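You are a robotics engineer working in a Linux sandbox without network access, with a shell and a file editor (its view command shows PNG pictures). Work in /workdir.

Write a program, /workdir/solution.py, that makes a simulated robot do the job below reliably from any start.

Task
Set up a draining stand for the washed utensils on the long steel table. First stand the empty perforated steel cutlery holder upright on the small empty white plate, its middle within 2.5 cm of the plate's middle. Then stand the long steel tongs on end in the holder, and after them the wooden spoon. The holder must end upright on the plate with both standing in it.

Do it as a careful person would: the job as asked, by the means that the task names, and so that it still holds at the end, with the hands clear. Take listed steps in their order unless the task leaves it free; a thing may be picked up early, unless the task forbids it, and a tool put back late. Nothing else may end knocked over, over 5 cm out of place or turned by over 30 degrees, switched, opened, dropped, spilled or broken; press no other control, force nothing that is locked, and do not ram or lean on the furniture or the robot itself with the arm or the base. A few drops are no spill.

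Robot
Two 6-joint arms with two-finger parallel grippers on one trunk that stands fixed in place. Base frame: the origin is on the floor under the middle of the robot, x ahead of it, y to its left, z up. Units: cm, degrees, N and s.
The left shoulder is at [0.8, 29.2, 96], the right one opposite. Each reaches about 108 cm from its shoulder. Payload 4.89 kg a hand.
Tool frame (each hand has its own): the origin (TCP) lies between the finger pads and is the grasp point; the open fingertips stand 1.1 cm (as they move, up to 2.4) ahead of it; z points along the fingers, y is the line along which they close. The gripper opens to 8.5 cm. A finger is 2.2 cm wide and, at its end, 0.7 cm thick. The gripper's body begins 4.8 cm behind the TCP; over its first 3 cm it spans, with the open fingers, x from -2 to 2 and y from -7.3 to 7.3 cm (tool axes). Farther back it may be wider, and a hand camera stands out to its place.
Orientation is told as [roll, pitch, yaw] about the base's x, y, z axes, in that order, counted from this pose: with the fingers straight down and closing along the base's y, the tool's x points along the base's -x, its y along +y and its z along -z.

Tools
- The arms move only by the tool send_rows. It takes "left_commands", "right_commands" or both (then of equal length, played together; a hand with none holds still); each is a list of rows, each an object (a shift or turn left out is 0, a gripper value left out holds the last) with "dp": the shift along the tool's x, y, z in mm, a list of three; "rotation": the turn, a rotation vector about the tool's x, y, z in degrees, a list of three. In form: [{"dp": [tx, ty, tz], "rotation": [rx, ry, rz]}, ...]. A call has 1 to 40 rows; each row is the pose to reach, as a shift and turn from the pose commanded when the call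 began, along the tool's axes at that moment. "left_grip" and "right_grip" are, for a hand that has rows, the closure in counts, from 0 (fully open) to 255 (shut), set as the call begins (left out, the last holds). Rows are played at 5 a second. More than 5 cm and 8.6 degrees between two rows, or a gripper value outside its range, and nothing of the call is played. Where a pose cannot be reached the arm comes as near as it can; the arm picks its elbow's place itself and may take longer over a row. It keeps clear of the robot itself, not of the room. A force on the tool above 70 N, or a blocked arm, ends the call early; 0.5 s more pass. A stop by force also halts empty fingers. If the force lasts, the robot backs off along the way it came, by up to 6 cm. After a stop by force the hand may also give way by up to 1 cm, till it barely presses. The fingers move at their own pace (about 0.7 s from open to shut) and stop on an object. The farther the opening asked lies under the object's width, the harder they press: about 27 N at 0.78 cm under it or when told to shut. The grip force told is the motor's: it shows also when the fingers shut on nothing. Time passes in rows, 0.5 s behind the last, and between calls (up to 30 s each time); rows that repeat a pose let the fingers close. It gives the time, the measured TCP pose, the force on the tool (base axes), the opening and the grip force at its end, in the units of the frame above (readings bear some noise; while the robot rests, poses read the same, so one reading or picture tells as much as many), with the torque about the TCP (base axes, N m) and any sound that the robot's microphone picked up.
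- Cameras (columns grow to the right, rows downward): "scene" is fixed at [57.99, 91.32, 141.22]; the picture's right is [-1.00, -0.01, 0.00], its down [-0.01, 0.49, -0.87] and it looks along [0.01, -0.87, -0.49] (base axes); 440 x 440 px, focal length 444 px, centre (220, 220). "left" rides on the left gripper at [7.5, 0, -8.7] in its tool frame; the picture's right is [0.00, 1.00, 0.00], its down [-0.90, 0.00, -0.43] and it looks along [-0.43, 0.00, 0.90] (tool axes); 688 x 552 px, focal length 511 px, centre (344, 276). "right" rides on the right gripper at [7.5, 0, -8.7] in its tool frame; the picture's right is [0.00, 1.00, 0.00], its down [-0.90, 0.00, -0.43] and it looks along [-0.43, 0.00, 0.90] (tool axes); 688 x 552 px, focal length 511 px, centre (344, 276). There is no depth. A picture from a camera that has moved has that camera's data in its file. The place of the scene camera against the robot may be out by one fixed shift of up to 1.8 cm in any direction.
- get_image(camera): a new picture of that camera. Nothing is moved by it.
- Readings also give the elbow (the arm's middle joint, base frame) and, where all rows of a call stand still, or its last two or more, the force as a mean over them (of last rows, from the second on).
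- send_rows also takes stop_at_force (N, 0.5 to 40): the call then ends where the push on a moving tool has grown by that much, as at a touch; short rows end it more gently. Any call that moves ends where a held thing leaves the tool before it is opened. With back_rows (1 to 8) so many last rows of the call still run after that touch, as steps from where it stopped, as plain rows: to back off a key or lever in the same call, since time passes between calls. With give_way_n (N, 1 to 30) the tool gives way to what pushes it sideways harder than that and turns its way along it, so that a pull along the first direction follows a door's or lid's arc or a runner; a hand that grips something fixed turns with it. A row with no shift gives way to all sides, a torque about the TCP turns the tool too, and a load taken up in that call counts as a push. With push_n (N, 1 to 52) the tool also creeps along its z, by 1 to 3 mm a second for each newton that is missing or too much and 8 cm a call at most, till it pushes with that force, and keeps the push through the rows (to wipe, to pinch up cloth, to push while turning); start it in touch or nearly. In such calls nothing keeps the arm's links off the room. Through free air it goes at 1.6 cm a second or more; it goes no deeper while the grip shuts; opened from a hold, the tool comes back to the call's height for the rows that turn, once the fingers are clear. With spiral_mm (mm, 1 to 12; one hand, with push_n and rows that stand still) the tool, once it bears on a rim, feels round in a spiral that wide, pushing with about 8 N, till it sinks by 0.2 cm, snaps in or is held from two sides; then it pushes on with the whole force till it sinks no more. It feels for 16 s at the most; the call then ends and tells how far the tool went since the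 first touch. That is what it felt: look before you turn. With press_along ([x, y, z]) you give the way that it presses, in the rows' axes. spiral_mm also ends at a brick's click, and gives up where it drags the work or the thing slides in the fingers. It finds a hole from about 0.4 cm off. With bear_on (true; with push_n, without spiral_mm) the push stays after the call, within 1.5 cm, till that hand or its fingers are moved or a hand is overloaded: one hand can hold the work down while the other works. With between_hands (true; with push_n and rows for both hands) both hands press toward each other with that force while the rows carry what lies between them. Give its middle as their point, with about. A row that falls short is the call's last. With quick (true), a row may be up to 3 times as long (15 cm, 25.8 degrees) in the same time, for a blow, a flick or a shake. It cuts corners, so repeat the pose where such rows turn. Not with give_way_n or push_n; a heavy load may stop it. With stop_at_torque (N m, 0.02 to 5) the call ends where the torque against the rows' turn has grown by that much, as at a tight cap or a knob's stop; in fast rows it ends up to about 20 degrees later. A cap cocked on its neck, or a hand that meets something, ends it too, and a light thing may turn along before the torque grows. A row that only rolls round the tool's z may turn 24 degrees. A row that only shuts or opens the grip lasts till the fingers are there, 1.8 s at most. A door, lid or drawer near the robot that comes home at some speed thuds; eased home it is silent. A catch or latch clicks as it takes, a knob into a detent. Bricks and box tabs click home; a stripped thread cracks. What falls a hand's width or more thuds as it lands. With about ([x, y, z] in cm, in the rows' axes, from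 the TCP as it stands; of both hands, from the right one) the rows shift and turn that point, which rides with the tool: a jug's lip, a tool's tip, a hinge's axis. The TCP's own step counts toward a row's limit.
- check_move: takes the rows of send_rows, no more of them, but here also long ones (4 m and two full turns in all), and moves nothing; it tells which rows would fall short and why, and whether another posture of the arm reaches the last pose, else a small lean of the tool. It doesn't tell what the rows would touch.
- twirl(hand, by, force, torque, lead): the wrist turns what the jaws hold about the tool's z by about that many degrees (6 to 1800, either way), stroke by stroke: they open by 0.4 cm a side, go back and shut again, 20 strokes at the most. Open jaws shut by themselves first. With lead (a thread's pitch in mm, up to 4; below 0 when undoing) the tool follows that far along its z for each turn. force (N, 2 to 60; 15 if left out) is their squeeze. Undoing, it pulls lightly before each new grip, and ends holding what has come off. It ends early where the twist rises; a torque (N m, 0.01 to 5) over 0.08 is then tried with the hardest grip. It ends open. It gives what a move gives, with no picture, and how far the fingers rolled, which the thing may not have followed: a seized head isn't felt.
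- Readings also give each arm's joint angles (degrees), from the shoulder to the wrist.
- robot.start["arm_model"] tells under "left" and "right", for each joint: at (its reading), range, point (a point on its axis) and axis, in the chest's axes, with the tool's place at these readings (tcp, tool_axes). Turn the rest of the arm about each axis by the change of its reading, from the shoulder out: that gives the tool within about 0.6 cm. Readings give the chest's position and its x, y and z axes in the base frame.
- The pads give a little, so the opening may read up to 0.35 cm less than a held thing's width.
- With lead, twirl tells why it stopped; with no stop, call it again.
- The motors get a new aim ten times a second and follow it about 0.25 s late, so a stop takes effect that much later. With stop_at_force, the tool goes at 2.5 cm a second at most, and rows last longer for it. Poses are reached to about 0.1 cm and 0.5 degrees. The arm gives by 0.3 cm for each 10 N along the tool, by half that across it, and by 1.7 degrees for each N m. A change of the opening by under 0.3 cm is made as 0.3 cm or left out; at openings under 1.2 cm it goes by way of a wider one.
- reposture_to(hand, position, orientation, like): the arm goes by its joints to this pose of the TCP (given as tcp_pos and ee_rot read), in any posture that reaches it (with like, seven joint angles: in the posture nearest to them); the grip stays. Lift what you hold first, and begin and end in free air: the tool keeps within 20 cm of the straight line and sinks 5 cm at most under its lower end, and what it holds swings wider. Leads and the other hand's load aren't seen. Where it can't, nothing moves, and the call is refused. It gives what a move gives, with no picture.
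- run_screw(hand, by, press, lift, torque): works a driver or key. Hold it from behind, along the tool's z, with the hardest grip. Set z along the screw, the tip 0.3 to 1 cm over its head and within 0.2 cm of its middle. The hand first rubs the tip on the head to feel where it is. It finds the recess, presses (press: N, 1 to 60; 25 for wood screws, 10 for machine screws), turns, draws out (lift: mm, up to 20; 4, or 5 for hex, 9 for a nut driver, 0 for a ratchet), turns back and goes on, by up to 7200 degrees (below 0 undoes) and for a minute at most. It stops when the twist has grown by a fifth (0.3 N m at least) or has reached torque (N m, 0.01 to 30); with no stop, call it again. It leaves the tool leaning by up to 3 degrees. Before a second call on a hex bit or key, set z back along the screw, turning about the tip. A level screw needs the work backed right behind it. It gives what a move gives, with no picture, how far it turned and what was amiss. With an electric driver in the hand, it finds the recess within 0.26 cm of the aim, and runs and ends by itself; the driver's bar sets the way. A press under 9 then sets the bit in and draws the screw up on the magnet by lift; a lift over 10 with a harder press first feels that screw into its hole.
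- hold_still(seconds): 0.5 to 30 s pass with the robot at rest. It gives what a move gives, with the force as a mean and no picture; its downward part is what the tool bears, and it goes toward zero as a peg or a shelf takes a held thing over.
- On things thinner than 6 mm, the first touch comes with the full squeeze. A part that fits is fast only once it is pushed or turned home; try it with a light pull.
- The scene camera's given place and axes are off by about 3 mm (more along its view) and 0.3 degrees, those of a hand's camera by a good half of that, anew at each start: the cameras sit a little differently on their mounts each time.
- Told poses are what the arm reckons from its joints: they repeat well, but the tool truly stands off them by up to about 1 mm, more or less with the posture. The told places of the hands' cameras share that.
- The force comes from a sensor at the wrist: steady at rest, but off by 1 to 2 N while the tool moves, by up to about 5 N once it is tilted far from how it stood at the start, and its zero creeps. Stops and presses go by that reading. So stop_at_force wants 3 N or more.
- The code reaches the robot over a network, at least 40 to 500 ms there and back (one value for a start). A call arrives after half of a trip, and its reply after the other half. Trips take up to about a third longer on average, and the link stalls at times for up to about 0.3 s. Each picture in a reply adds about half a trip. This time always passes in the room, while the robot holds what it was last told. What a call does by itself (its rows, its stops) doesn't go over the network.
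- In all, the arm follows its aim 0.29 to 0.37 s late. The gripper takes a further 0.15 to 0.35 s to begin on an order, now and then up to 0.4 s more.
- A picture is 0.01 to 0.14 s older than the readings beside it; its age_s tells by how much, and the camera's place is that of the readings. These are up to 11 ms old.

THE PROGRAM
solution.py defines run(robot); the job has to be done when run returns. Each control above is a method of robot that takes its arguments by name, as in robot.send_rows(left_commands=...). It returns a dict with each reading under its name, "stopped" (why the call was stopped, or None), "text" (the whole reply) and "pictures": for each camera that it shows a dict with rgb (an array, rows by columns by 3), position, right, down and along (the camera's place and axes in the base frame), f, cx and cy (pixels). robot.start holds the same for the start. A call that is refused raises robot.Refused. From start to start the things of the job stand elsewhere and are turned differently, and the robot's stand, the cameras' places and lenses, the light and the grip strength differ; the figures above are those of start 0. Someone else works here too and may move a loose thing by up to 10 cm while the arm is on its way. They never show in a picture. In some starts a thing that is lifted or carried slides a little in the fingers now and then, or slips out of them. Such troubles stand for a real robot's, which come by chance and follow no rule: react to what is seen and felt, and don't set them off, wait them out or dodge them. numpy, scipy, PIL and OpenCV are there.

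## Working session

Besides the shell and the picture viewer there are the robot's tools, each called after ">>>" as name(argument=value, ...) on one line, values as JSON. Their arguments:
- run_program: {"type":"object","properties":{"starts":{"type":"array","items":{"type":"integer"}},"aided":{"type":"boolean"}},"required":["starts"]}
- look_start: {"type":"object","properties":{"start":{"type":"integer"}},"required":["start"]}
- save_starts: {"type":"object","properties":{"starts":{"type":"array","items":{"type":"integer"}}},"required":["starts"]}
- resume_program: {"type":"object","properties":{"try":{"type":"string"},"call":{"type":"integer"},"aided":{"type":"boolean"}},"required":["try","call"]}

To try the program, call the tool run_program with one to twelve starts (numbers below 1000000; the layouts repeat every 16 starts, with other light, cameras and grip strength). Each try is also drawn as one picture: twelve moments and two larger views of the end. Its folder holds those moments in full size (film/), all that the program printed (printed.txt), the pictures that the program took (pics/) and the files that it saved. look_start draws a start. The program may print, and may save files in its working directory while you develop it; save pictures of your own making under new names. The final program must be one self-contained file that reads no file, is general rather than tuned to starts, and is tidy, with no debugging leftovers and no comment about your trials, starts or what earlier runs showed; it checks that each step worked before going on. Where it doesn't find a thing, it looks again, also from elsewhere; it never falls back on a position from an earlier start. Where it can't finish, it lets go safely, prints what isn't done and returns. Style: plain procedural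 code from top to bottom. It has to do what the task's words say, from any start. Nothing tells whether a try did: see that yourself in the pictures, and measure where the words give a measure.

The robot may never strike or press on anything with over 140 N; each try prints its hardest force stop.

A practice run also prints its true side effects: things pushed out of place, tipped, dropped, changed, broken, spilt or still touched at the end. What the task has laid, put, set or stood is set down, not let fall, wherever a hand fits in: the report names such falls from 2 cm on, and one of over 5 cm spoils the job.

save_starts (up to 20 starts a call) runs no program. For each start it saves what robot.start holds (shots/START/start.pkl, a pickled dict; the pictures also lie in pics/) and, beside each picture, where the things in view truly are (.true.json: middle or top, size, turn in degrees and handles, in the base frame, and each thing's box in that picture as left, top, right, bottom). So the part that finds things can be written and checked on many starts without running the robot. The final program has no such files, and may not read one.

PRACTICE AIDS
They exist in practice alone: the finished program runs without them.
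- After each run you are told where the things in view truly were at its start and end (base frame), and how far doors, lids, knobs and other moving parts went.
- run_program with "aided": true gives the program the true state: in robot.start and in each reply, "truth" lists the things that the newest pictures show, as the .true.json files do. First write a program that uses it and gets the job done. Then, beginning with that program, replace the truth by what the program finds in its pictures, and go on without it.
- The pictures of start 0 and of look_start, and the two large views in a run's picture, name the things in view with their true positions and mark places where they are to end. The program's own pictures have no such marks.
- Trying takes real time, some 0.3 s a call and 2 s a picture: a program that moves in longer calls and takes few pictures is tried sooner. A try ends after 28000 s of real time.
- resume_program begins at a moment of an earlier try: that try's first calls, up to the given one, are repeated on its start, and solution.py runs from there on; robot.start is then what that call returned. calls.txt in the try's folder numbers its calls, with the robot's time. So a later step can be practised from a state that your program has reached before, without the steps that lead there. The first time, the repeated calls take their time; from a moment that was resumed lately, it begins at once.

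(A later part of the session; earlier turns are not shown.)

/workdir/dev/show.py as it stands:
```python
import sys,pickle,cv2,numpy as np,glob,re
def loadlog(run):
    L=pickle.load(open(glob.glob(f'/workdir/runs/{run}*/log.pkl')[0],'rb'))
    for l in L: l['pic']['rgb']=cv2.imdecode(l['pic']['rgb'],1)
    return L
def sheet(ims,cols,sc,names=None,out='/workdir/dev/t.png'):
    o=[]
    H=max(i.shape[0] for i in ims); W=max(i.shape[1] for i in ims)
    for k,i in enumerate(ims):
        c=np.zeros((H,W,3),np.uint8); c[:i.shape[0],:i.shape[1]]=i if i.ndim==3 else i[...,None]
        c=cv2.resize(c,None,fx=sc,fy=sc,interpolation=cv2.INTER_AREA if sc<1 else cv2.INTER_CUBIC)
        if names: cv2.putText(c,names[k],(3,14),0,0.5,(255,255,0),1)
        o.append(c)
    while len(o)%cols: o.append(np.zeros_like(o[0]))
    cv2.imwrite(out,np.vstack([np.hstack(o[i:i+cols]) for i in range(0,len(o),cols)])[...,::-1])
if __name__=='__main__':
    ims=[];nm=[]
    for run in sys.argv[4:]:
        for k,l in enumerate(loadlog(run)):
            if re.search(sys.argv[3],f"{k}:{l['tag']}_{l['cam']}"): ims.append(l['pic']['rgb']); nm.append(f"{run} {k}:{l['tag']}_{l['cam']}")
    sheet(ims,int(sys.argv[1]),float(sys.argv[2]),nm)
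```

>>> resume_program(try="036_start60", call=95, aided=true)

```text
start 60: the program ran to its end; ended at 256 s after 90 calls; force stops 0; side effects: heap paddle tipped; heap tool was pushed out of place; heap paddle was pushed out of place; heap fill was pushed out of place; long tongs is still touched; picture: runs/038_start60/film.png
truly, at the start (base frame, cm): cutlery holder middle [82.7, 30.7, 91.8], turned -87.0 degrees; side plate middle [75.6, -1.2, 85.9], turned -165.0 degrees; long tongs middle [69.4, -42.7, 86.3], turned -77.0 degrees; wooden spoon middle [71.0, 30.8, 85.8], turned -90.0 degrees
truly, at the end (base frame, cm): cutlery holder middle [75.0, -0.9, 92.5], turned -116.0 degrees; side plate middle [75.6, -1.2, 85.9], turned -165.0 degrees; long tongs middle [67.7, -38.2, 119.3], turned -79.0 degrees; wooden spoon middle [71.0, 30.8, 85.8], turned -90.0 degrees; tongs arm middle [72.5, -39.7, 119.0], turned to -0.0 degrees (shut 0.0, open 14.0); serving spoon middle [83.3, -40.7, 100.0], turned 119.0 degrees; serving spoon middle [85.8, -43.4, 99.7], turned 92.0 degrees; serving spoon middle [85.0, -37.3, 99.3], turned 136.0 degrees; serving spoon middle [88.5, -45.8, 100.0], turned -61.0 degrees; griddle turner middle [76.8, -48.5, 96.5], turned -81.0 degrees; serving spoon middle [88.7, -34.9, 100.4], turned 99.0 degrees; serving spoon middle [92.2, -44.4, 99.6], turned -10.0 degrees; serving spoon middle [89.9, -37.6, 98.2], turned 75.0 degrees; serving spoon middle [95.0, -40.8, 100.0], turned -32.0 degrees; serving spoon middle [94.7, -37.8, 100.0], turned -27.0 degrees; table fork middle [76.7, -66.5, 97.0], turned 102.0 degrees
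truly, parts that move: tongs arm turns from 0 (shut) to 14 (open) degrees: -0 at the start, -0 to -0 on the way, -0 at the end
```

```bash
cd /workdir; grep -v "^  pic" runs/038_start60/out.txt | sed -n '/survey/,$p' | sed "s/, ('serving s'.*//" | cut -c1-210; cd dev; python3 show.py 3 0.62 "^1[5-9]:|^2[0-9]:" 038_start60
```

```text
  survey[] -> [] cpu 16.2
t=189.4 l [60.86, 2.08, 118.58] [0.2, -36.7, -74.9] w 8.52 F [-1.6, -0.3, 2.0]    
t=191.7 r [60.33, -32.1, 123.97] [0.1, -5.4, -0.1] w 8.48 F [-0.1, -0.7, -0.1]    
    TRUTH [('long tong', [74.7, -36.4, 86.3], -88.0, 0)
t=193.7 r [66.64, -42.15, 126.47] [0.2, 4.2, 0.0] w 8.48 F [0.0, 0.3, -0.3]    
    TRUTH [('long tong', [74.7, -36.4, 86.3], -88.0, 0)
  fit['tongs'] -> [<[ 76.02 -20.57  85.8 ] x[ 0.04 -1.    0.  ]>,[0.49 0.41]] cpu 0.2 ([74.7, -36.4, 86.3], -88.0, 0, [85.0, 87.6])
  locate['right', 'tongs'] -> True cpu 1.4
  plan_pick['right', 'tongs'] -> None cpu 2.0
  reachable['right'] -> True cpu 0.0
  plan_drag['right', 'tongs'] -> [<[ 75.21 -42.58  87.31] x[-0.64  0.05 -0.77]>,<[ 67.08 -42.81  87.31] x[-0.64 -0.06 -0.77]>] cpu 0.1
t=200.3 r [56.07, -41.05, 103.38] [-0.1, -50.2, -4.6] w 3.0 F [-1.6, -1.1, 0.4]    
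    TRUTH [('long tong', [74.7, -36.4, 86.3], -88.0, 0), ('griddle t', [77.2, -44.5, 99.4], -74.0, 9)
t=202.4 r [63.78, -41.61, 96.86] [-0.2, -49.9, -4.6] w 3.0 F [-1.9, -0.6, -0.1]    
    TRUTH [('long tong', [74.7, -36.4, 86.3], -88.0, 0), ('griddle t', [77.2, -44.5, 99.4], -74.0, 9)
  fit['tongs'] -> [<[ 76.19 -20.73  85.8 ] x[ 0.04 -1.    0.  ]>,[0.6]] cpu 0.1 ([74.7, -36.4, 86.3], -88.0, 0, [85.0, 87.6])
t=204.7 r [71.53, -42.3, 90.58] [-0.1, -49.9, -4.6] w 3.0 F [-1.8, -1.2, 0.7]    
    TRUTH [('long tong', [74.7, -36.4, 86.3], -88.0, 0), ('griddle t', [77.2, -44.5, 99.4], -74.0, 9)
  fit['tongs'] -> [<[ 77.1  -20.98  85.8 ] x[ 0.03 -1.    0.  ]>,[0.51]] cpu 0.1 ([74.7, -36.4, 86.3], -88.0, 0, [85.0, 87.6])
t=208.1 r [75.34, -42.63, 87.93] [-0.2, -49.9, -5.1] w 3.0 F [-1.8, -1.2, 0.0] {'stop_at_force': 5}   
    TRUTH [('long tong', [74.7, -36.4, 86.3], -88.0, 0), ('griddle t', [77.2, -44.5, 99.4], -74.0, 9)
t=212.4 r [76.1, -42.61, 87.51] [0.5, -49.9, -5.1] w 3.0 F [-1.7, -0.8, 1.0] {'stop_at_force': 4}  STOP stopped in row 18 (right hand): the force on the tool changed by as mu 
    TRUTH [('long tong', [74.7, -36.4, 86.3], -88.0, 0), ('griddle t', [77.2, -44.5, 99.4], -74.0, 9)
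t=213.5 r [76.12, -42.64, 87.7] [0.6, -49.9, -5.2] w 3.0 F [-1.7, -0.8, -0.2]    
    TRUTH [('long tong', [74.7, -36.4, 86.3], -88.0, 0), ('griddle t', [77.2, -44.5, 99.4], -74.0, 9)
  fit['tongs'] -> [<[ 76.58 -22.76  85.8 ] x[ 0.04 -1.    0.  ]>,[0.35]] cpu 0.1 ([74.7, -36.4, 86.3], -88.0, 0, [85.0, 87.6])
  reach_down['right', 'tongs'] -> True cpu 0.4 ([74.7, -36.4, 86.3], -88.0, 0, [85.0, 87.6])
t=215.5 r [67.06, -42.8, 88.1] [-0.2, -50.6, 5.1] w 3.0 F [-0.9, -0.6, 1.4]    
    TRUTH [('long tong', [68.1, -36.7, 86.3], -96.0, 0), ('griddle t', [77.2, -44.5, 99.3], -74.0, 9)
t=216.6 r [67.36, -42.78, 88.44] [-0.3, -50.4, 5.1] w 3.0 F [-1.7, -0.7, -0.5]    
    TRUTH [('long tong', [68.0, -36.6, 86.3], -95.0, 0), ('griddle t', [76.8, -45.1, 96.2], -71.0, 28)
t=218.2 r [64.32, -43.02, 90.99] [-0.3, -50.5, 5.1] w 3.0 F [-1.5, -0.7, -0.2]    
    TRUTH [('long tong', [68.0, -36.6, 86.3], -95.0, 0), ('griddle t', [76.7, -45.2, 96.2], -71.0, 28)
t=220.7 r [48.2, -44.45, 104.46] [-0.1, -50.2, 5.0] w 3.0 F [-1.4, -0.6, -0.3]    
    TRUTH [('long tong', [68.0, -36.6, 86.3], -95.0, 0), ('griddle t', [76.7, -45.2, 96.2], -71.0, 28)
t=223.3 r [60.31, -32.03, 123.89] [-0.2, -5.6, 0.0] w 8.52 F [-0.1, -0.5, -0.4]    
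    TRUTH [('long tong', [68.0, -36.6, 86.3], -95.0, 0)
t=225.3 r [66.73, -42.15, 126.39] [0.2, 4.4, 0.0] w 8.52 F [-0.2, -0.1, -0.4]    
    TRUTH [('long tong', [68.0, -36.6, 86.3], -95.0, 0)
  fit['tongs'] -> [<[ 71.37 -21.08  85.8 ] x[-0.09 -1.    0.  ]>,[0.44 0.44]] cpu 0.2 ([68.0, -36.6, 86.3], -95.0, 0, [85.0, 87.6])
  locate['right', 'tongs'] -> True cpu 1.5
  reachable['right'] -> True cpu 0.0
  plan_pick['right', 'tongs'] -> [<[ 66.7  -41.26  87.63] x[0.2  0.92 0.34]>,2.40,<[18.78  0.35  8.94] x[-0.93  0.12 -0.34]>,[<[ 66.7  -41.26  88.83] x[0.2  0.92 0.34]>,<[ 67.36 -43.    90.13] x[-0.06  0.94  0.
t=233.1 r [64.53, -51.34, 115.92] [0.1, 19.8, -102.1] w 2.44 F [0.3, 0.7, 0.1]    
    TRUTH [('long tong', [68.0, -36.6, 86.3], -95.0, 0)
t=235.5 r [65.57, -46.24, 101.67] [-0.1, 19.9, -102.0] w 2.44 F [0.6, 0.2, 0.4]    
    TRUTH [('long tong', [68.0, -36.6, 86.3], -95.0, 0), ('griddle t', [76.7, -45.2, 96.2], -71.0, 28)
  fit['tongs'] -> [<[ 71.53 -20.36  85.8 ] x[-0.09 -1.    0.  ]>,[0.61]] cpu 0.1 ([68.0, -36.6, 86.3], -95.0, 0, [85.0, 87.6])
t=237.5 r [66.3, -42.89, 92.38] [-0.1, 19.9, -102.0] w 2.44 F [0.6, 0.0, 0.5]    
    TRUTH [('long tong', [68.0, -36.6, 86.3], -95.0, 0), ('griddle t', [76.7, -45.2, 96.2], -71.0, 28)
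  fit['tongs'] -> [<[ 71.31 -21.1   85.8 ] x[-0.09 -1.    0.  ]>,[0.56]] cpu 0.1 ([68.0, -36.6, 86.3], -95.0, 0, [85.0, 87.6])
t=240.8 r [66.6, -41.55, 88.53] [-0.1, 20.4, -102.0] w 2.44 F [0.6, 0.2, 0.4] {'stop_at_force': 5}   
    TRUTH [('long tong', [68.0, -36.6, 86.3], -95.0, 0), ('griddle t', [76.7, -45.2, 96.2], -71.0, 28)
t=244.9 r [66.63, -41.27, 87.72] [-0.1, 19.9, -102.1] w 2.44 F [-0.1, 0.5, 1.2] {'stop_at_force': 4}  STOP stopped in row 17 (right hand): the force on the tool changed by as mu 
    TRUTH [('long tong', [68.0, -36.6, 86.3], -95.0, 0), ('griddle t', [76.7, -45.2, 96.2], -71.0, 28)
t=245.9 r [66.62, -41.28, 87.91] [-0.1, 19.9, -102.1] w 2.44 F [0.2, 0.2, -0.1]    
    TRUTH [('long tong', [68.0, -36.6, 86.3], -95.0, 0), ('griddle t', [76.7, -45.2, 96.2], -71.0, 28)
  fit['tongs'] -> [<[ 71.55 -21.    85.8 ] x[-0.1  -0.99  0.  ]>,[0.49]] cpu 0.1 ([68.0, -36.6, 86.3], -95.0, 0, [85.0, 87.6])
  reach_down['right', 'tongs'] -> True cpu 0.4 ([68.0, -36.6, 86.3], -95.0, 0, [85.0, 87.6])
t=248.7 r [66.63, -41.28, 87.91] [-0.1, 19.9, -102.2] w 0.24 F [0.6, 0.5, 0.0]    
    TRUTH [('long tong', [68.1, -36.6, 86.3], -95.0, 0), ('griddle t', [76.7, -45.2, 96.2], -71.0, 28)
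t=250.6 r [67.27, -43.0, 90.2] [0.6, 19.7, -86.2] w 0.24 F [-2.0, 0.9, -1.4]    
    TRUTH [('long tong', [67.4, -38.1, 88.5], -80.0, 1), ('griddle t', [75.8, -46.1, 97.1], -65.0, 28)
t=256.2 r [67.61, -43.09, 120.92] [-0.3, 20.2, -85.7] w 0.24 F [0.2, 0.3, -1.3]    
    TRUTH [('long tong', [67.7, -38.2, 119.3], -79.0, 1)
END [('plate', ([75.6, -1.2, 85.9], -165.0, 0, [85.0, 86.8])), ('holder', ([75.0, -0.9, 92.5], -116.0, 0, [85.7, 99.2])), ('tongs', ([67.7, -38.2, 119.3], -79.0, 1, [117.8, 120.7])), ('spoon', ([71.0, 30.8, 85.
```

View /workdir/dev/t.png

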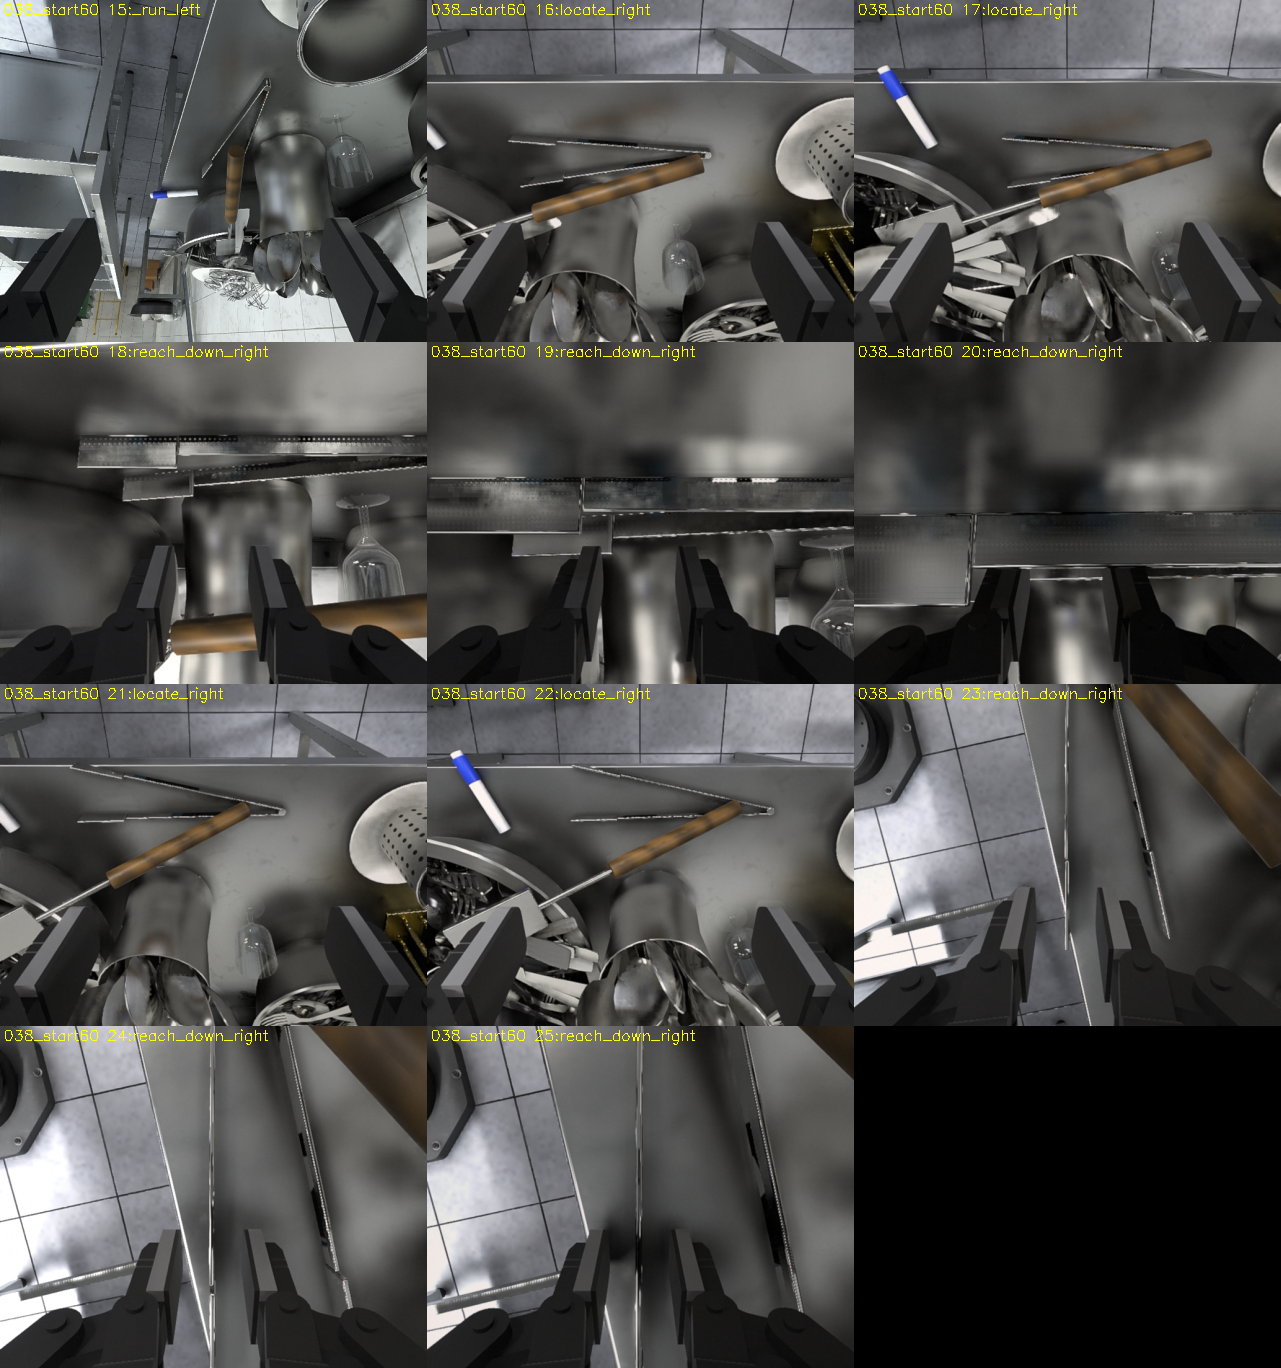

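```bash
cd /workdir && ls dev runs | head -100 && wc -l dev/core.py && sed -n 1,330p dev/core.py
```

```text
dev:
aided.py
aided2.py
build.sh
core.py
core_v1.py
core_v2.py
core_v3.py
core_v4.py
core_v5.py
core_v6.py
diag.py
e.py
ed.py
ends.py
harness.py
inject.py
kin.py
m1.py
m2.py
mont.py
ob.py
ov_l.png
ov_r.png
ov_s.png
overview.py
pics.py
show.py
t.png
t1.png
t1.py
t10.py
t11.py
t12.py
t13.py
t14.py
t15.py
t16.py
t17.py
t2.png
t2.py
t3.py
t4.py
t5.py
t6.py
t7.py
t8.py
t9.py
tv.py
u.py
vis.py

runs:
002_start0
003_start0
004_start0
005_start0
005_start1
005_start2
005_start3
005_start5
005_start6
006_start1
006_start2
006_start3
006_start6
007_start1
008_start2
009_start16
009_start19
009_start20
009_start23
009_start25
009_start28
010_start17
010_start18
010_start21
010_start22
011_start32
012_start32
013_start32
014_start32
015_start32
015_start33
015_start34
016_start32
017_start32
018_start32
019_start32
020_start32
021_start32
022_start32
023_start32
024_start33
025_start33
026_start33
027_start32
028_start32
029_start32
029_start35
988 dev/core.py
"""Set up a draining stand: the cutlery holder on the plate, then the tongs and the spoon in the holder.

Units are cm and degrees; poses are 4 x 4 matrices in the base frame. Things are found by matching their outlines
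to the edges in the hand cameras' pictures. What else stands on the table is measured by stereo and kept clear of.
"""
import itertools

import cv2
import numpy as np
from scipy import fft, ndimage
from scipy.spatial import cKDTree
from scipy.spatial.transform import Rotation

UP = np.array([0.0, 0.0, 1.0])
FINGERS_DOWN = np.diag([-1.0, 1.0, -1.0])
CAMERA = np.array([7.5, 0.0, -8.7])     # in the tool frame
CAMERA_TILT = 25.4
OPEN = 8.5
HOOK = 3.0                              # the opening at which the fingers drag a thing
SIDE = {"left": 1, "right": -1}
OTHER = {"left": "right", "right": "left"}
UTENSILS = ("tongs", "spoon")

TABLE = 85.0
AHEAD = 64.0                            # where the table's edge is first looked for
CARRY = TABLE + 36                      # utensils are turned on end at this height
PLATE_WELL = 0.7                        # the plate's middle, over the table
HOLDER_DEPTH = 13.0                     # from the middle of the rim down to the floor inside
RIM = 5.45
TONGS_SPREAD = 7.0                      # each arm's angle to the middle line
CENTRED = 2.2                           # how far the holder may stand off the plate's middle
SEEN = 0.27                             # least share of an outline that has to match
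TRIES = 8                               # for each of the three steps

now = {}                                # the robot's newest readings
world = {}                              # the things' poses, the table's front edge and the clutter
chance = np.random.default_rng(0)


# ---------------------------------------------------------------- geometry

def unit(v):
    return np.asarray(v, float) / np.linalg.norm(v, axis=-1, keepdims=True)


def level(azimuth):
    a = np.radians(azimuth)
    return np.stack([np.cos(a), np.sin(a), 0 * a], -1)


def heading(v):
    return np.degrees(np.arctan2(v[1], v[0]))


def turn(axis, degrees):
    return Rotation.from_rotvec(unit(axis) * degrees, degrees=True).as_matrix()


def rotvec(R):
    return Rotation.from_matrix(R).as_rotvec(degrees=True)


def pose(p, R=np.eye(3)):
    T = np.zeros(np.shape(p)[:-1] + (4, 4))
    T[..., :3, :3], T[..., :3, 3], T[..., 3, 3] = R, p, 1
    return T


def axes(x, z):
    """The rotation with this x axis and its z axis as near to z as can be."""
    y = unit(np.cross(z, x))
    return np.stack([unit(x), y, np.cross(unit(x), y)], -1)


def shifted(T, shift):
    return pose(T[:3, 3] + shift, T[:3, :3])


def backed(T, distance):
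    return shifted(T, -T[:3, 2] * distance)


def turned(T, point, axis, degrees):
    return pose(point, turn(axis, degrees)) @ shifted(T, -point)


def placed(T, points):
    return points @ np.swapaxes(T[..., :3, :3], -1, -2) + T[..., None, :3, 3]


def apart(A, B):
    """Horizontal distance between two poses."""
    return np.linalg.norm(A[:2, 3] - B[:2, 3])


def between(poses, cm, degrees, ease=False):
    """Small steps through the poses, without the first one."""
    steps = []
    for A, B in zip(poses, poses[1:]):
        shift, twist = B[:3, 3] - A[:3, 3], rotvec(A[:3, :3].T @ B[:3, :3])
        length = max(np.linalg.norm(shift) / cm, np.linalg.norm(twist) / degrees) * (1.5 if ease else 1)
        t = np.linspace(0, 1, int(length) + 2)[1:, None]
        t = t * t * (3 - 2 * t) if ease else t
        steps += list(pose(A[:3, 3] + t * shift, A[:3, :3] @ Rotation.from_rotvec(t * twist, degrees=True).as_matrix()))
    return steps


# ---------------------------------------------------------------- shapes of the things and of the hand

def outline(*lines):
    """Rows of (point, offset, direction) along lines of (x, y, z, offset); the offset is across the line of sight."""
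    rows = []
    for line in lines:
        line = np.array(line, float)
        for a, b in zip(line, line[1:]):
            n = max(1, round(np.linalg.norm(b[:3] - a[:3]) / 0.8))
            rows += [np.r_[a + (b - a) * (k + 0.5) / n, unit(b[:3] - a[:3])] for k in range(n)]
    return np.array(rows)


def ring(radius, z=0, offset=0):
    return [[*(radius * level(a))[:2], z, offset] for a in range(0, 361, 9)]


def tongs_side(arm):
    """The contour of one arm of the tongs: a strip that ends in a paddle."""
    corners = [(0, -0.8), (0, 0.8), (24.3, 0.8), (24.3, 1.8), (31.6, 1.8), (31.6, -0.8), (0, -0.8)]
    return [[s, arm * (0.35 + s * np.tan(np.radians(TONGS_SPREAD))), z, 0] for s, z in corners]


def foot_lines(radius):
    return [[[0, *(k * radius * level(a))[:2], 0] for k in (1, -1)] for a in range(0, 180, 30)]


def spoon_bowl(z=0):
    half = [(27, 1.1), (29.5, 2.2), (31.3, 2.65), (33, 2), (34.4, 0.6)]
    return [[s, w, z, 0] for s, w in half + [(s, -w) for s, w in half[::-1]]]


# A round thing's origin is the middle of its rim. A utensil's origin is its foot, with x along it.
# "rest" is the height of the origin on the table, "pinch" the opening at which the fingers hold the thing,
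# "leans_at" how far from the holder's middle a utensil passes the rim that it leans on.
SHAPES = {
    "plate": dict(
        edges=outline(ring(8.9)), body=outline(ring(8.9))[:, :3],
        channel="grey", rest=1.75, yaws=[0], middle=0),
    "holder": dict(
        edges=outline(ring(RIM, 0, 0.25), ring(RIM, 0, -0.25)),
        body=outline(*[ring(5.6 - 0.075 * d, -d) for d in np.arange(0, 13.5, 1.2)])[:, :3],
        channel="grey", rest=13.3, yaws=[0], middle=0, pinch=(0.5, 1.3)),
    "tongs": dict(
        edges=outline(tongs_side(1), tongs_side(-1), *foot_lines(0.6)),
        body=outline(tongs_side(1), tongs_side(-1))[:, :3],
        channel="grey", rest=0.8, yaws=np.arange(0, 360, 1.0), middle=16.5, pinch=(0.1, 0.6), leans_at=3.5),
    "spoon": dict(
        edges=outline([[0, 0, 0, 0.8], [27, 0, 0, 0.8]], [[0, 0, 0, -0.8], [27, 0, 0, -0.8]],
                      spoon_bowl(), *foot_lines(0.6)),
        body=outline(*[[[0, y, z, 0], [27, y, z, 0]] for y, z in ((0.8, 0), (-0.8, 0), (0, 0.8), (0, -0.8))],
                     spoon_bowl(0.6), spoon_bowl(-0.6))[:, :3],
        channel="wood", rest=0.8, yaws=np.arange(0, 360, 2.0), middle=17.8, pinch=(1.2, 2.0), leans_at=4.3),
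}


def lying(name, x, y, yaw, base=TABLE):
    return pose([x, y, base + SHAPES[name]["rest"]], turn(UP, yaw))


def middle(name, T):
    return T[..., :3, 3] + T[..., :3, 0] * SHAPES[name]["middle"]


def hand_boxes(width):
    """Fingers, links, knuckles, body, socket, camera and wrist as spans of x, |y| and z in the tool frame."""
    half = width / 2
    return np.array([
        [-1.2, 1.2, half - 0.1, half + 1.1, -1.6, 2.4 - width ** 2 / 60],
        [-2.0, 2.0, half - 0.1, half + 3.6, -4.8, -1.4],
        [-2.0, 2.0, 0, min(7.4, 6.35 + 0.25 * width), -9.6, -4.8],
        [-3.9, 3.9, 0, 3.9, -18, -9.2],
        [-5.7, -3.0, 0, 1.6, -12, -7.9],
        [3.5, 9.9, 0, 1.8, -12, -7.8],
        [-6.0, 6.0, 0, 6.0, -30, -18]])


def hand_gap(poses, width, points):
    """The least distance between the points and the hand on its way through the poses."""
    boxes, gap = hand_boxes(width), 9.0
    for T in between(poses[:1] + poses, 1.5, 5):
        p = (points - T[:3, 3]) @ T[:3, :3]
        p[:, 1] = abs(p[:, 1])
        p = p[(abs(p[:, 0]) < 13) & (p[:, 1] < 11) & (p[:, 2] < 6), None]
        outside = np.maximum(np.maximum(boxes[:, 0::2] - p, p - boxes[:, 1::2]), 0)
        gap = np.linalg.norm(outside, axis=-1).min(initial=gap)
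    return gap


def thing_gap(poses, name, tree):
    """The least distance between the tree's points and the thing on its way through the poses."""
    way = np.array(between(poses[:1] + poses, 1.0, 2.5))
    return min(9.0, tree.query(placed(way, SHAPES[name]["body"]), distance_upper_bound=3)[0].min())


def obstacles(*but):
    things = [placed(world[name], SHAPES[name]["body"]) for name in SHAPES if name not in but and name in world]
    return np.vstack([world["clutter"]] + things)


def thinned(points, cell):
    return points[np.unique(np.round(points / cell), axis=0, return_index=True)[1]]


def around(points, centre, radius):
    return points[np.linalg.norm(points[:, :2] - centre[:2], axis=1) < radius]


def with_space_below(points):
    """The points and the space under them, for what hangs over the table may tip down."""
    below = (points - np.arange(0, 30, 2)[:, None, None] * UP).reshape(-1, 3)
    return thinned(below[below[:, 2] > TABLE + 1], 0.6)


# ---------------------------------------------------------------- moving

def tool(hand):
    R = Rotation.from_euler("xyz", now[hand + "_ee_rot"], degrees=True).as_matrix()
    return pose(now[hand + "_tcp_pos"], R @ FINGERS_DOWN)


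def rows_for(hand, poses):
    relative = np.linalg.inv(tool(hand)) @ np.array(poses)
    return [{"dp": (T[:3, 3] * 10).tolist(), "rotation": rotvec(T[:3, :3]).tolist()} for T in relative]


def play(robot, hand, poses, width=None, **options):
    """Play the poses as rows; True if nothing stopped them."""
    if width is not None:
        options[hand + "_grip"] = round(255 * (1 - width / OPEN))
    for first in range(0, len(poses), 40):
        try:
            now.update(robot.send_rows(**{hand + "_commands": rows_for(hand, poses[first:first + 40])}, **options))
        except robot.Refused:
            return False
        if now["stopped"]:
            return False
    return True


def move(robot, hand, poses, cm=4.5, degrees=8, width=None):
    """Go through free air, at so many cm and degrees a row at most; True if the hand arrived."""
    played = play(robot, hand, between([tool(hand)] + poses, cm, degrees, ease=True), width)
    return played and np.linalg.norm(tool(hand)[:3, 3] - poses[-1][:3, 3]) < 1


def feel(robot, hand, poses, cm, force):
    """Go slowly till the hand touches something; True if it did."""
    return not play(robot, hand, between([tool(hand)] + poses, cm, 2), stop_at_force=force)


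def grip(robot, hand, width):
    play(robot, hand, [tool(hand)] * 6, width)


def holds(hand, name):
    least, most = SHAPES[name]["pinch"]
    return least < now[hand + "_gripper_width"] < most and now[hand + "_finger_force"] > 5


def reachable(robot, hand, poses):
    try:
        return "every row is in reach" in robot.check_move(**{hand + "_commands": rows_for(hand, poses)})["text"]
    except robot.Refused:
        return False


def outward(hand, point):
    """The azimuth of a point as seen from the foot of an arm."""
    return heading(point - np.array(now["arm_model"][hand]["point"][0]))


def park(robot, hand):
    move(robot, hand, [pose([44, 34 * SIDE[hand], CARRY + 4], FINGERS_DOWN)], width=OPEN)


# ---------------------------------------------------------------- pictures

def viewpoint(target, azimuth, slant, distance):
    """The tool pose at which the camera looks at the target, slant degrees off straight down."""
    along = level(azimuth) * np.sin(np.radians(slant)) - UP * np.cos(np.radians(slant))
    R = turn(UP, azimuth) @ turn([0, -1, 0], slant - CAMERA_TILT) @ FINGERS_DOWN
    return pose(np.asarray(target) - along * distance - R @ CAMERA, R)


def project(picture, points):
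    """Columns, rows and pixels per cm of points in a picture."""
    d = points - picture["position"]
    scale = picture["f"] / np.maximum(d @ picture["along"], 0.5)
    return picture["cx"] + scale * (d @ picture["right"]), picture["cy"] + scale * (d @ picture["down"]), scale


def sample(image, u, v):
    return cv2.remap(image, u.astype(np.float32), v.astype(np.float32), cv2.INTER_LINEAR)


def prepared(picture, T, width):
    """The picture with its brightness, its wood colour and a mask of what the hand's own fingers leave free."""
    rgb = picture["rgb"].astype(np.float32)
    r, g, b = cv2.split(cv2.GaussianBlur(rgb, (0, 0), 0.7))
    wood = np.minimum((r - b) / (r + b + 40), 2.5 * (r - g) / (r + g + 40))
    free = np.ones(r.shape, np.float32)
    for box, side in itertools.product(hand_boxes(width)[:2], (1, -1)):
        corners = np.array(list(itertools.product(box[:2], side * box[2:4], box[4:])))
        pixels = np.stack(project(picture, placed(T, corners))[:2], -1)
        cv2.fillConvexPoly(free, cv2.convexHull(pixels.astype(np.int32)), 0)
    return dict(picture, grey=np.log(rgb.mean(2) + 15), wood=3 * np.clip(wood, 0.05, 0.3),
                free=cv2.erode(free, np.ones((7, 7)), borderValue=0))


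def look(robot, hand, T=None):
    """A picture from the hand's camera, taken where the hand is or, with open fingers, at T."""
    if T is not None:
        move(robot, hand, [T], width=OPEN)
    picture = robot.get_image(camera=hand)["pictures"][hand]
    return prepared(picture, tool(hand), now[hand + "_gripper_width"])


def edge_field(image):
    """Edges as complex numbers: up to 1 in size, at twice the gradient's angle so that its sign doesn't count."""
    g = cv2.Sobel(image, cv2.CV_32F, 1, 0) + 1j * cv2.Sobel(image, cv2.CV_32F, 0, 1)
    return g * g / (abs(g) ** 2 + 0.25)
```

```bash
cd /workdir && sed -n 330,660p dev/core.py
```

```text
def search(pictures, name, base=TABLE, cell=0.125):
    """Poses at which the thing might rest anywhere on the table, the best first.

    Pots and bowls are round too, so a round outline counts less far from where the thing was last seen.
    """
    shape = SHAPES[name]
    edges = shape["edges"][shape["edges"][:, 2] >= 0]
    x, y = np.meshgrid(np.arange(48, 104, cell), np.arange(-85, 80, cell))
    plane = np.stack([x, y, np.full_like(x, base + shape["rest"] + np.median(edges[:, 2]))], -1)
    field, views = 0, 0.5
    for picture in pictures:
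        u, v, _ = project(picture, plane)
        free = cv2.erode(sample(picture["free"], u, v), np.ones((3, 3))) > 0.99
        field = field + free * edge_field(sample(cv2.GaussianBlur(picture[shape["channel"]], (0, 0), 0.6), u, v))
        views = views + free
    field = ndimage.gaussian_filter(field / views, 1.2)[::2, ::2].astype(np.complex64)
    along = edges[:, 4] + 1j * edges[:, 5]
    spots = (edges[:, 0] + 1j * edges[:, 1] + 1j * along * edges[:, 3]) / (2 * cell)
    size = [fft.next_fast_len(n + int(abs(spots).max()) + 1) for n in field.shape]
    spectrum, peaks, likely = fft.fft2(field, size), [], 1
    if name in world and name not in UTENSILS:
        likely = np.where(np.hypot(x - world[name][0, 3], y - world[name][1, 3]) < 15, 1, 0.5)[::2, ::2]
    for yaw in shape["yaws"]:
        spin = np.exp(1j * np.radians(yaw))
        at = np.round(spots * spin)
        stamp = np.zeros(size, np.complex64)
        np.add.at(stamp, (at.imag.astype(int), at.real.astype(int)), -(along * spin) ** 2)
        score = likely * fft.ifft2(spectrum * fft.fft2(stamp).conj()).real[:field.shape[0], :field.shape[1]]
        i, j = np.unravel_index(score.argmax(), score.shape)
        peaks.append((score[i, j], x[2 * i, 2 * j], y[2 * i, 2 * j], yaw))
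    return np.array([lying(name, *peak[1:], base) for peak in sorted(peaks, reverse=True)[:4]])


def agreement(picture, name, poses, blur, above):
    """For each pose and each point of the thing's outline, how well it lies on an edge and whether it is in view."""
    shape = SHAPES[name]
    edges = shape["edges"]
    points = placed(poses, edges[:, :3])
    u, v, scale = project(picture, points)
    u_on, v_on, _ = project(picture, placed(poses, edges[:, :3] + 0.1 * edges[:, 4:]))
    along = np.exp(1j * np.arctan2(v_on - v, u_on - u))
    spots = u + 1j * v + 1j * along * edges[:, 3] * scale

    zoom = min(1.0, 11 * np.linalg.norm(points.mean((0, 1)) - picture["position"]) / picture["f"])
    image, free = [cv2.resize(picture[key], None, fx=zoom, fy=zoom, interpolation=cv2.INTER_AREA)
                   for key in (shape["channel"], "free")]
    field = ndimage.gaussian_filter(edge_field(cv2.GaussianBlur(image, (0, 0), 0.6)) * free, blur)
    found = sample(np.dstack([field.real, field.imag, free]).astype(np.float32),
                   (spots.real + 0.5) * zoom - 0.5, (spots.imag + 0.5) * zoom - 0.5)
    found *= points[..., 2:] > above
    return -((found[..., 0] - 1j * found[..., 1]) * along ** 2).real, found[..., 2]


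def fit(pictures, name, guesses, spread, pivot=None, tries=600, above=0):
    """The pose near the guesses that suits the pictures best, and the share of the outline that matches in each.

    The spread is that of shifts along the thing's own axes and of turns about them, through the pivot.
    """
    pivot = pose([SHAPES[name]["middle"], 0, 0] if pivot is None else pivot)
    best = np.reshape(guesses, (-1, 4, 4))
    for blur, share in ((3, 1), (2.2, 0.5), (1.6, 0.25), (1.2, 0.12), (1.2, 0.05)):
        d = chance.normal(size=(tries, 6)) * spread * np.where(chance.random((tries, 6)) < 0.12, 1, share)
        nudges = pivot @ pose(d[:, :3], Rotation.from_rotvec(d[:, 3:], degrees=True).as_matrix()) @ np.linalg.inv(pivot)
        poses = np.vstack([best, best[chance.integers(len(best), size=tries)] @ nudges])
        match, visible = np.stack([np.sum(agreement(picture, name, poses, blur, above), -1) for picture in pictures], 1)
        order = np.argsort((0.1 * visible - match).sum(0))
        best = poses[order[:12]]
    match, visible = match[:, order[0]], visible[:, order[0]]
    return best[0], (match / (visible + 3))[visible > max(10, 0.3 * visible.max())]


def refit(pictures, name, guesses):
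    """The thing's pose if it rests near one of the guesses, else None."""
    T, shares = fit(pictures, name, guesses, [0.7, 0.7, 0, 0, 0, 1.5 * (name in UTENSILS)])
    half_hidden = name == "plate" and "holder" in world and apart(T, world["holder"]) < 12
    return T if len(shares) and shares.mean() > SEEN * (0.7 if half_hidden else 1) else None


def whole(pictures, name, T):
    """Whether each quarter of a utensil's outline matches, so that it isn't some other long edge."""
    edges = SHAPES[name]["edges"]
    quarter = 2 * (edges[:, 0] > 16) + (edges[:, 1] + edges[:, 3] > 0)
    match, visible = np.sum([agreement(picture, name, T[None], 1.2, 0) for picture in pictures], 0)[:, 0]
    return min(np.bincount(quarter, match) / (np.bincount(quarter, visible) + 3)) > 0.9 * SEEN


def holder_at_plate(pictures):
    """The holder's pose if it stands in the plate's middle or askew on its rim, else None."""
    guess = search(pictures, "holder", TABLE + PLATE_WELL)[0]
    T, shares = fit(pictures, "holder", [guess, world.get("holder", guess)], [1, 1, 0.7, 7, 7, 0], tries=1500)
    if apart(T, world["plate"]) < CENTRED:
        return refit(pictures, "holder", lying("holder", *T[:2, 3], 0, TABLE + PLATE_WELL))
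    return T if apart(T, world["plate"]) < 17 and len(shares) and shares.mean() > SEEN else None


def find(pictures, name):
    """The pose of a thing that rests on the table, or of the holder on the plate; None if it isn't seen."""
    T = holder_at_plate(pictures) if name == "holder" and "plate" in world else None
    if T is None:
        T = refit(pictures, name, search(pictures, name))
    return T if T is None or name not in UTENSILS or whole(pictures, name, T) else None


def update(pictures, name):
    """Note where the pictures show the thing; False if they don't."""
    T = find(pictures, name)
    if T is not None:
        world[name] = T
    return T is not None


def locate(robot, hand, name):
    """Look for a thing where it was last seen, then all along the table; True if it is found."""
    x = world["edge"] + 13
    last = middle(name, world[name])[1] if name in world else 30 * SIDE[hand]
    places = [(hand, last, 26), (hand, last, 42)]
    places += [(arm, y * SIDE[arm], 30) for arm in (hand, OTHER[hand]) for y in (5, 30, 55)]
    for count, (arm, y, slant) in enumerate(places):
        if count in (2, 5):
            park(robot, OTHER[arm])
        pictures = [look(robot, arm, viewpoint([x, y + aside, TABLE + 4], 0, slant + aside, 50)) for aside in (5, -5)]
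        found = update(pictures, name)
        if found:
            break
    if arm != hand:
        park(robot, arm)
    return found


def relief(pictures):
    """Points on the sharp detail of the first picture, by stereo against the others."""
    first = pictures[0]
    fine = [cv2.GaussianBlur(p["grey"], (0, 0), 0.9) - cv2.GaussianBlur(p["grey"], (0, 0), 2.5) for p in pictures]
    v, u = np.indices(fine[0].shape)
    rays = first["along"] + ((u - first["cx"])[..., None] * first["right"]
                             + (v - first["cy"])[..., None] * first["down"]) / first["f"]
    corners = ([0, 0, -1, -1], [0, -1, 0, -1])
    frame = np.float32([u[corners], v[corners]]).T
    least, depth = np.full(u.shape, np.inf), np.zeros(u.shape)
    for distance in 1 / np.linspace(1 / 25, 1 / 170, 130):
        costs = []
        for picture, detail in zip(pictures[1:], fine[1:]):
            there = np.float32(project(picture, first["position"] + distance * rays[corners])[:2]).T
            warped = cv2.warpPerspective(detail, cv2.getPerspectiveTransform(there, frame), u.shape[::-1])
            costs.append(cv2.GaussianBlur((warped - fine[0]) ** 2, (0, 0), 2.5)
                         / cv2.GaussianBlur(warped ** 2 + fine[0] ** 2 + 1e-5, (0, 0), 2.5))
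        cost = (sum(costs) - 0.7 * np.max(costs, 0)) / (len(costs) - 0.7)
        depth[cost < least] = distance
        least = np.minimum(cost, least)
    sure = (least < 0.2) & (abs(fine[0]) > 0.025) & (cv2.erode(first["free"], np.ones((9, 9))) > 0.5)
    points = first["position"] + rays[sure] * depth[sure, None]
    points = points[points[:, 2] > TABLE - 0.8]
    return points[cKDTree(points).query_ball_point(points, 0.8, return_length=True) >= 15]


def survey(robot, names):
    """Find the table's edge, the named things and the clutter around them; gives the names of those not found."""
    pictures, clouds = [], []
    for hand, y in (("right", -10), ("right", -45), ("left", 28)):
        V = viewpoint([world.get("edge", AHEAD) + 15, y, TABLE], 0, 28, 58)
        shots = [look(robot, hand, shifted(V, [dx, dy, 0]))
                 for dx, dy in ((0, 0), (3, -2), (1.5, 4), (-5, 2), (-2, -6))]
        clouds.append(relief(shots))
        pictures += shots[2:]
        flat = np.vstack(clouds)
        flat = flat[flat[:, 2] < TABLE + 0.4, 0]
        if len(flat) > 100:
            counts, bins = np.histogram(flat, np.arange(45, 85, 0.5))
            world["edge"] = bins[np.convolve(counts, [1, 2, 1], "same").argmax()] + 0.25
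    if "edge" not in world:
        return ["table"]
    missing = [name for name in names if not update(pictures, name) and not locate(robot, "left", name)]

    points = thinned(np.vstack(clouds), 0.5)
    world["clutter"] = np.zeros((0, 3))
    own = cKDTree(obstacles()).query(points)[0] < 1.6
    tops = points[~own & (points[:, 2] > TABLE + 1.2) & (points[:, 0] > world["edge"] - 15)]
    world["clutter"] = np.vstack([tops, tops - UP * 1.5])
    return missing


# ---------------------------------------------------------------- picking up

def reach_down(robot, hand, name, G, way_in, across):
    """Bring the open fingers to the thing, seeing on the way that it is still there; True if they are at it."""
    across = unit(across * [1, 1, 0])
    for distance in (15, 5, 0):
        if distance:
            arrived = move(robot, hand, [shifted(G, way_in * distance)], cm=3)
        elif name == "holder":
            arrived = not feel(robot, hand, [G], 0.4, 4)
        else:
            if not feel(robot, hand, [shifted(G, way_in)], 0.4, 5):
                feel(robot, hand, [shifted(G, UP * 0.4), shifted(G, -UP * 0.5)], 0.08, 4)
            arrived = tool(hand)[2, 3] < G[2, 3] + 0.45
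            move(robot, hand, [shifted(tool(hand), UP * 0.2)])
        T = refit([look(robot, hand)], name, world[name])
        if not arrived or T is None:
            return False
        offset = middle(name, T) - middle(name, world[name])
        if abs(offset @ across) > 0.8 or (distance == 15 and np.linalg.norm(offset) > 1.5):
            return False
        if distance:
            G, world[name] = [shifted(P, across * (offset @ across)) for P in (G, world[name])]
    return True


def back_out(robot, hand, way_in, distance):
    T = tool(hand)
    move(robot, hand, [shifted(T, way_in * 4)], cm=1.5)
    move(robot, hand, [shifted(T, way_in * distance)])


# ---------------------------------------------------------------- the holder

def rim_grip(hand, T, swing):
    """The tool pose that pinches the holder's wall on the arm's own side, the fingers tilted along the rim."""
    azimuth = outward(hand, T[:3, 3]) + swing
    ahead, left, up = axes(np.cross(level(azimuth + 90), T[:3, 2]), T[:3, 2]).T
    out = left * SIDE[hand]
    wall = unit(-up - 0.074 * out)
    z = wall * np.cos(np.radians(25)) + ahead * np.sin(np.radians(25))
    return pose(T[:3, 3] + out * 5.42 + wall * 1.5 - z * 0.3, axes(z * (ahead @ z) - ahead, z))


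def plate_view(hand, azimuth):
    return viewpoint(world["plate"][:3, 3] + [0, -5 * SIDE[hand], 5], -azimuth * SIDE[hand], 40, 48)


def on_plate():
    return lying("holder", *world["plate"][:2, 3], 0, TABLE + PLATE_WELL)


def plan_holder(robot):
    """The hand and the swing of a grip on the rim that is clear of all else and reaches the plate too, or None."""
    nearer = "left" if world["holder"][1, 3] >= world["plate"][1, 3] - 6 else "right"
    points = obstacles("holder")
    for hand, swing in itertools.product((nearer, OTHER[nearer]), (0, 20, -20, 40, -40, 60, -60)):
        G, end = rim_grip(hand, world["holder"], swing), rim_grip(hand, on_plate(), swing)
        way = [shifted(G, world["holder"][:3, 2] * 22), G]
        if hand_gap(way, 4.5, points) > 1 and reachable(robot, hand, way + [shifted(end, UP * 6)]):
            return hand, swing
    return None


def pick_holder(robot, hand, swing):
    """Pinch the holder's rim; True if it is held."""
    G, way_in = rim_grip(hand, world["holder"], swing), world["holder"][:3, 2]
    move(robot, hand, [shifted(G, way_in * 22)], width=4.5)
    if reach_down(robot, hand, "holder", G, way_in, G[:3, 1]):
        grip(robot, hand, 0)
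        if holds(hand, "holder"):
            return True
        grip(robot, hand, 4.5)
    back_out(robot, hand, way_in, CARRY - tool(hand)[2, 3])
    return False


def squared(T, G):
    """The holder's pose, spun so that its x axis runs along the wall where the tool pose G pinches it."""
    return pose(T[:3, 3], axes(np.cross(G[:3, 1], T[:3, 2]), T[:3, 2]))


def carry_to(robot, hand, held, end):
    """Take the held holder to a tool pose, along the table's front if clutter is in the way; False if out of reach."""
    T, way = tool(hand), [end]
    if thing_gap([T @ held, end @ held], "holder", cKDTree(world["clutter"])) < 1.5:
        way = [shifted(P, [world["edge"] + 10 - P[0, 3], 0, 0]) for P in (T, end)] + way
    if not reachable(robot, hand, way):
        return False
    move(robot, hand, way, cm=2, degrees=4)
    world["holder"] = tool(hand) @ held
    return True


def carry_holder(robot, hand, swing):
    """Carry the held holder over the plate, watched by the other hand, and set it down there.

    If the plate isn't seen there or is out of reach, the holder is set down where it stood.
    """
    held = np.linalg.inv(tool(hand)) @ squared(world["holder"], tool(hand))
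    lifted = shifted(tool(hand), UP * 3.5)
    move(robot, hand, [lifted], cm=0.8)
    for attempt in range(5):
        T, goal = tool(hand), on_plate()
        over = shifted(squared(goal, rim_grip(hand, goal, swing)), UP * 3) @ np.linalg.inv(held)
        if attempt and apart(T @ held, goal) < 0.6 and np.linalg.norm(rotvec(T[:3, :3].T @ over[:3, :3])) < 3:
            break
        arrived = holds(hand, "holder") and carry_to(robot, hand, held, over)
        pictures = [look(robot, OTHER[hand], plate_view(OTHER[hand], azimuth)) for azimuth in (35, 65)]
        if not holds(hand, "holder"):
            break
        if not update(pictures, "plate") or not arrived:
            carry_to(robot, hand, held, lifted)
            break
        T, shares = fit(pictures + [look(robot, hand)], "holder", world["holder"], [0.8, 0.1, 0.5, 1, 4, 3],
                        np.linalg.inv(held)[:3, 3], 800)
        if len(shares) and shares.mean() > SEEN:
            held = np.linalg.inv(tool(hand)) @ squared(T, tool(hand))
    if holds(hand, "holder"):
        feel(robot, hand, [shifted(tool(hand), -UP * 6)], 0.12, 4)


def stand_holder(robot, inside):
    """One try at standing the holder on the plate; gives the utensils that stand in it afterwards."""
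    plan = plan_holder(robot)
    if plan is None:
        survey(robot, ["plate", "holder"])
        return inside
    hand, swing = plan
    move(robot, OTHER[hand], [plate_view(OTHER[hand], 65)], width=OPEN)
    if not pick_holder(robot, hand, swing):
        locate(robot, hand, "holder")
        return inside
    carry_holder(robot, hand, swing)
    world["holder"] = lying("holder", *world["holder"][:2, 3], 0, TABLE + PLATE_WELL)
    grip(robot, hand, 3.5)
    back_out(robot, hand, UP, CARRY - tool(hand)[2, 3])
    return inspect(robot, inside)


# ---------------------------------------------------------------- the utensils

def rod_grip(name, T, arm, s, roll, width):
    """The tool pose that pinches a lying utensil s cm from its foot, the pinched point and the direction there.

    The tongs are taken by one arm. The hand leans to the utensil's top, so that it points down once that stands.
    """
    splay = arm * TONGS_SPREAD if name == "tongs" else 0
```

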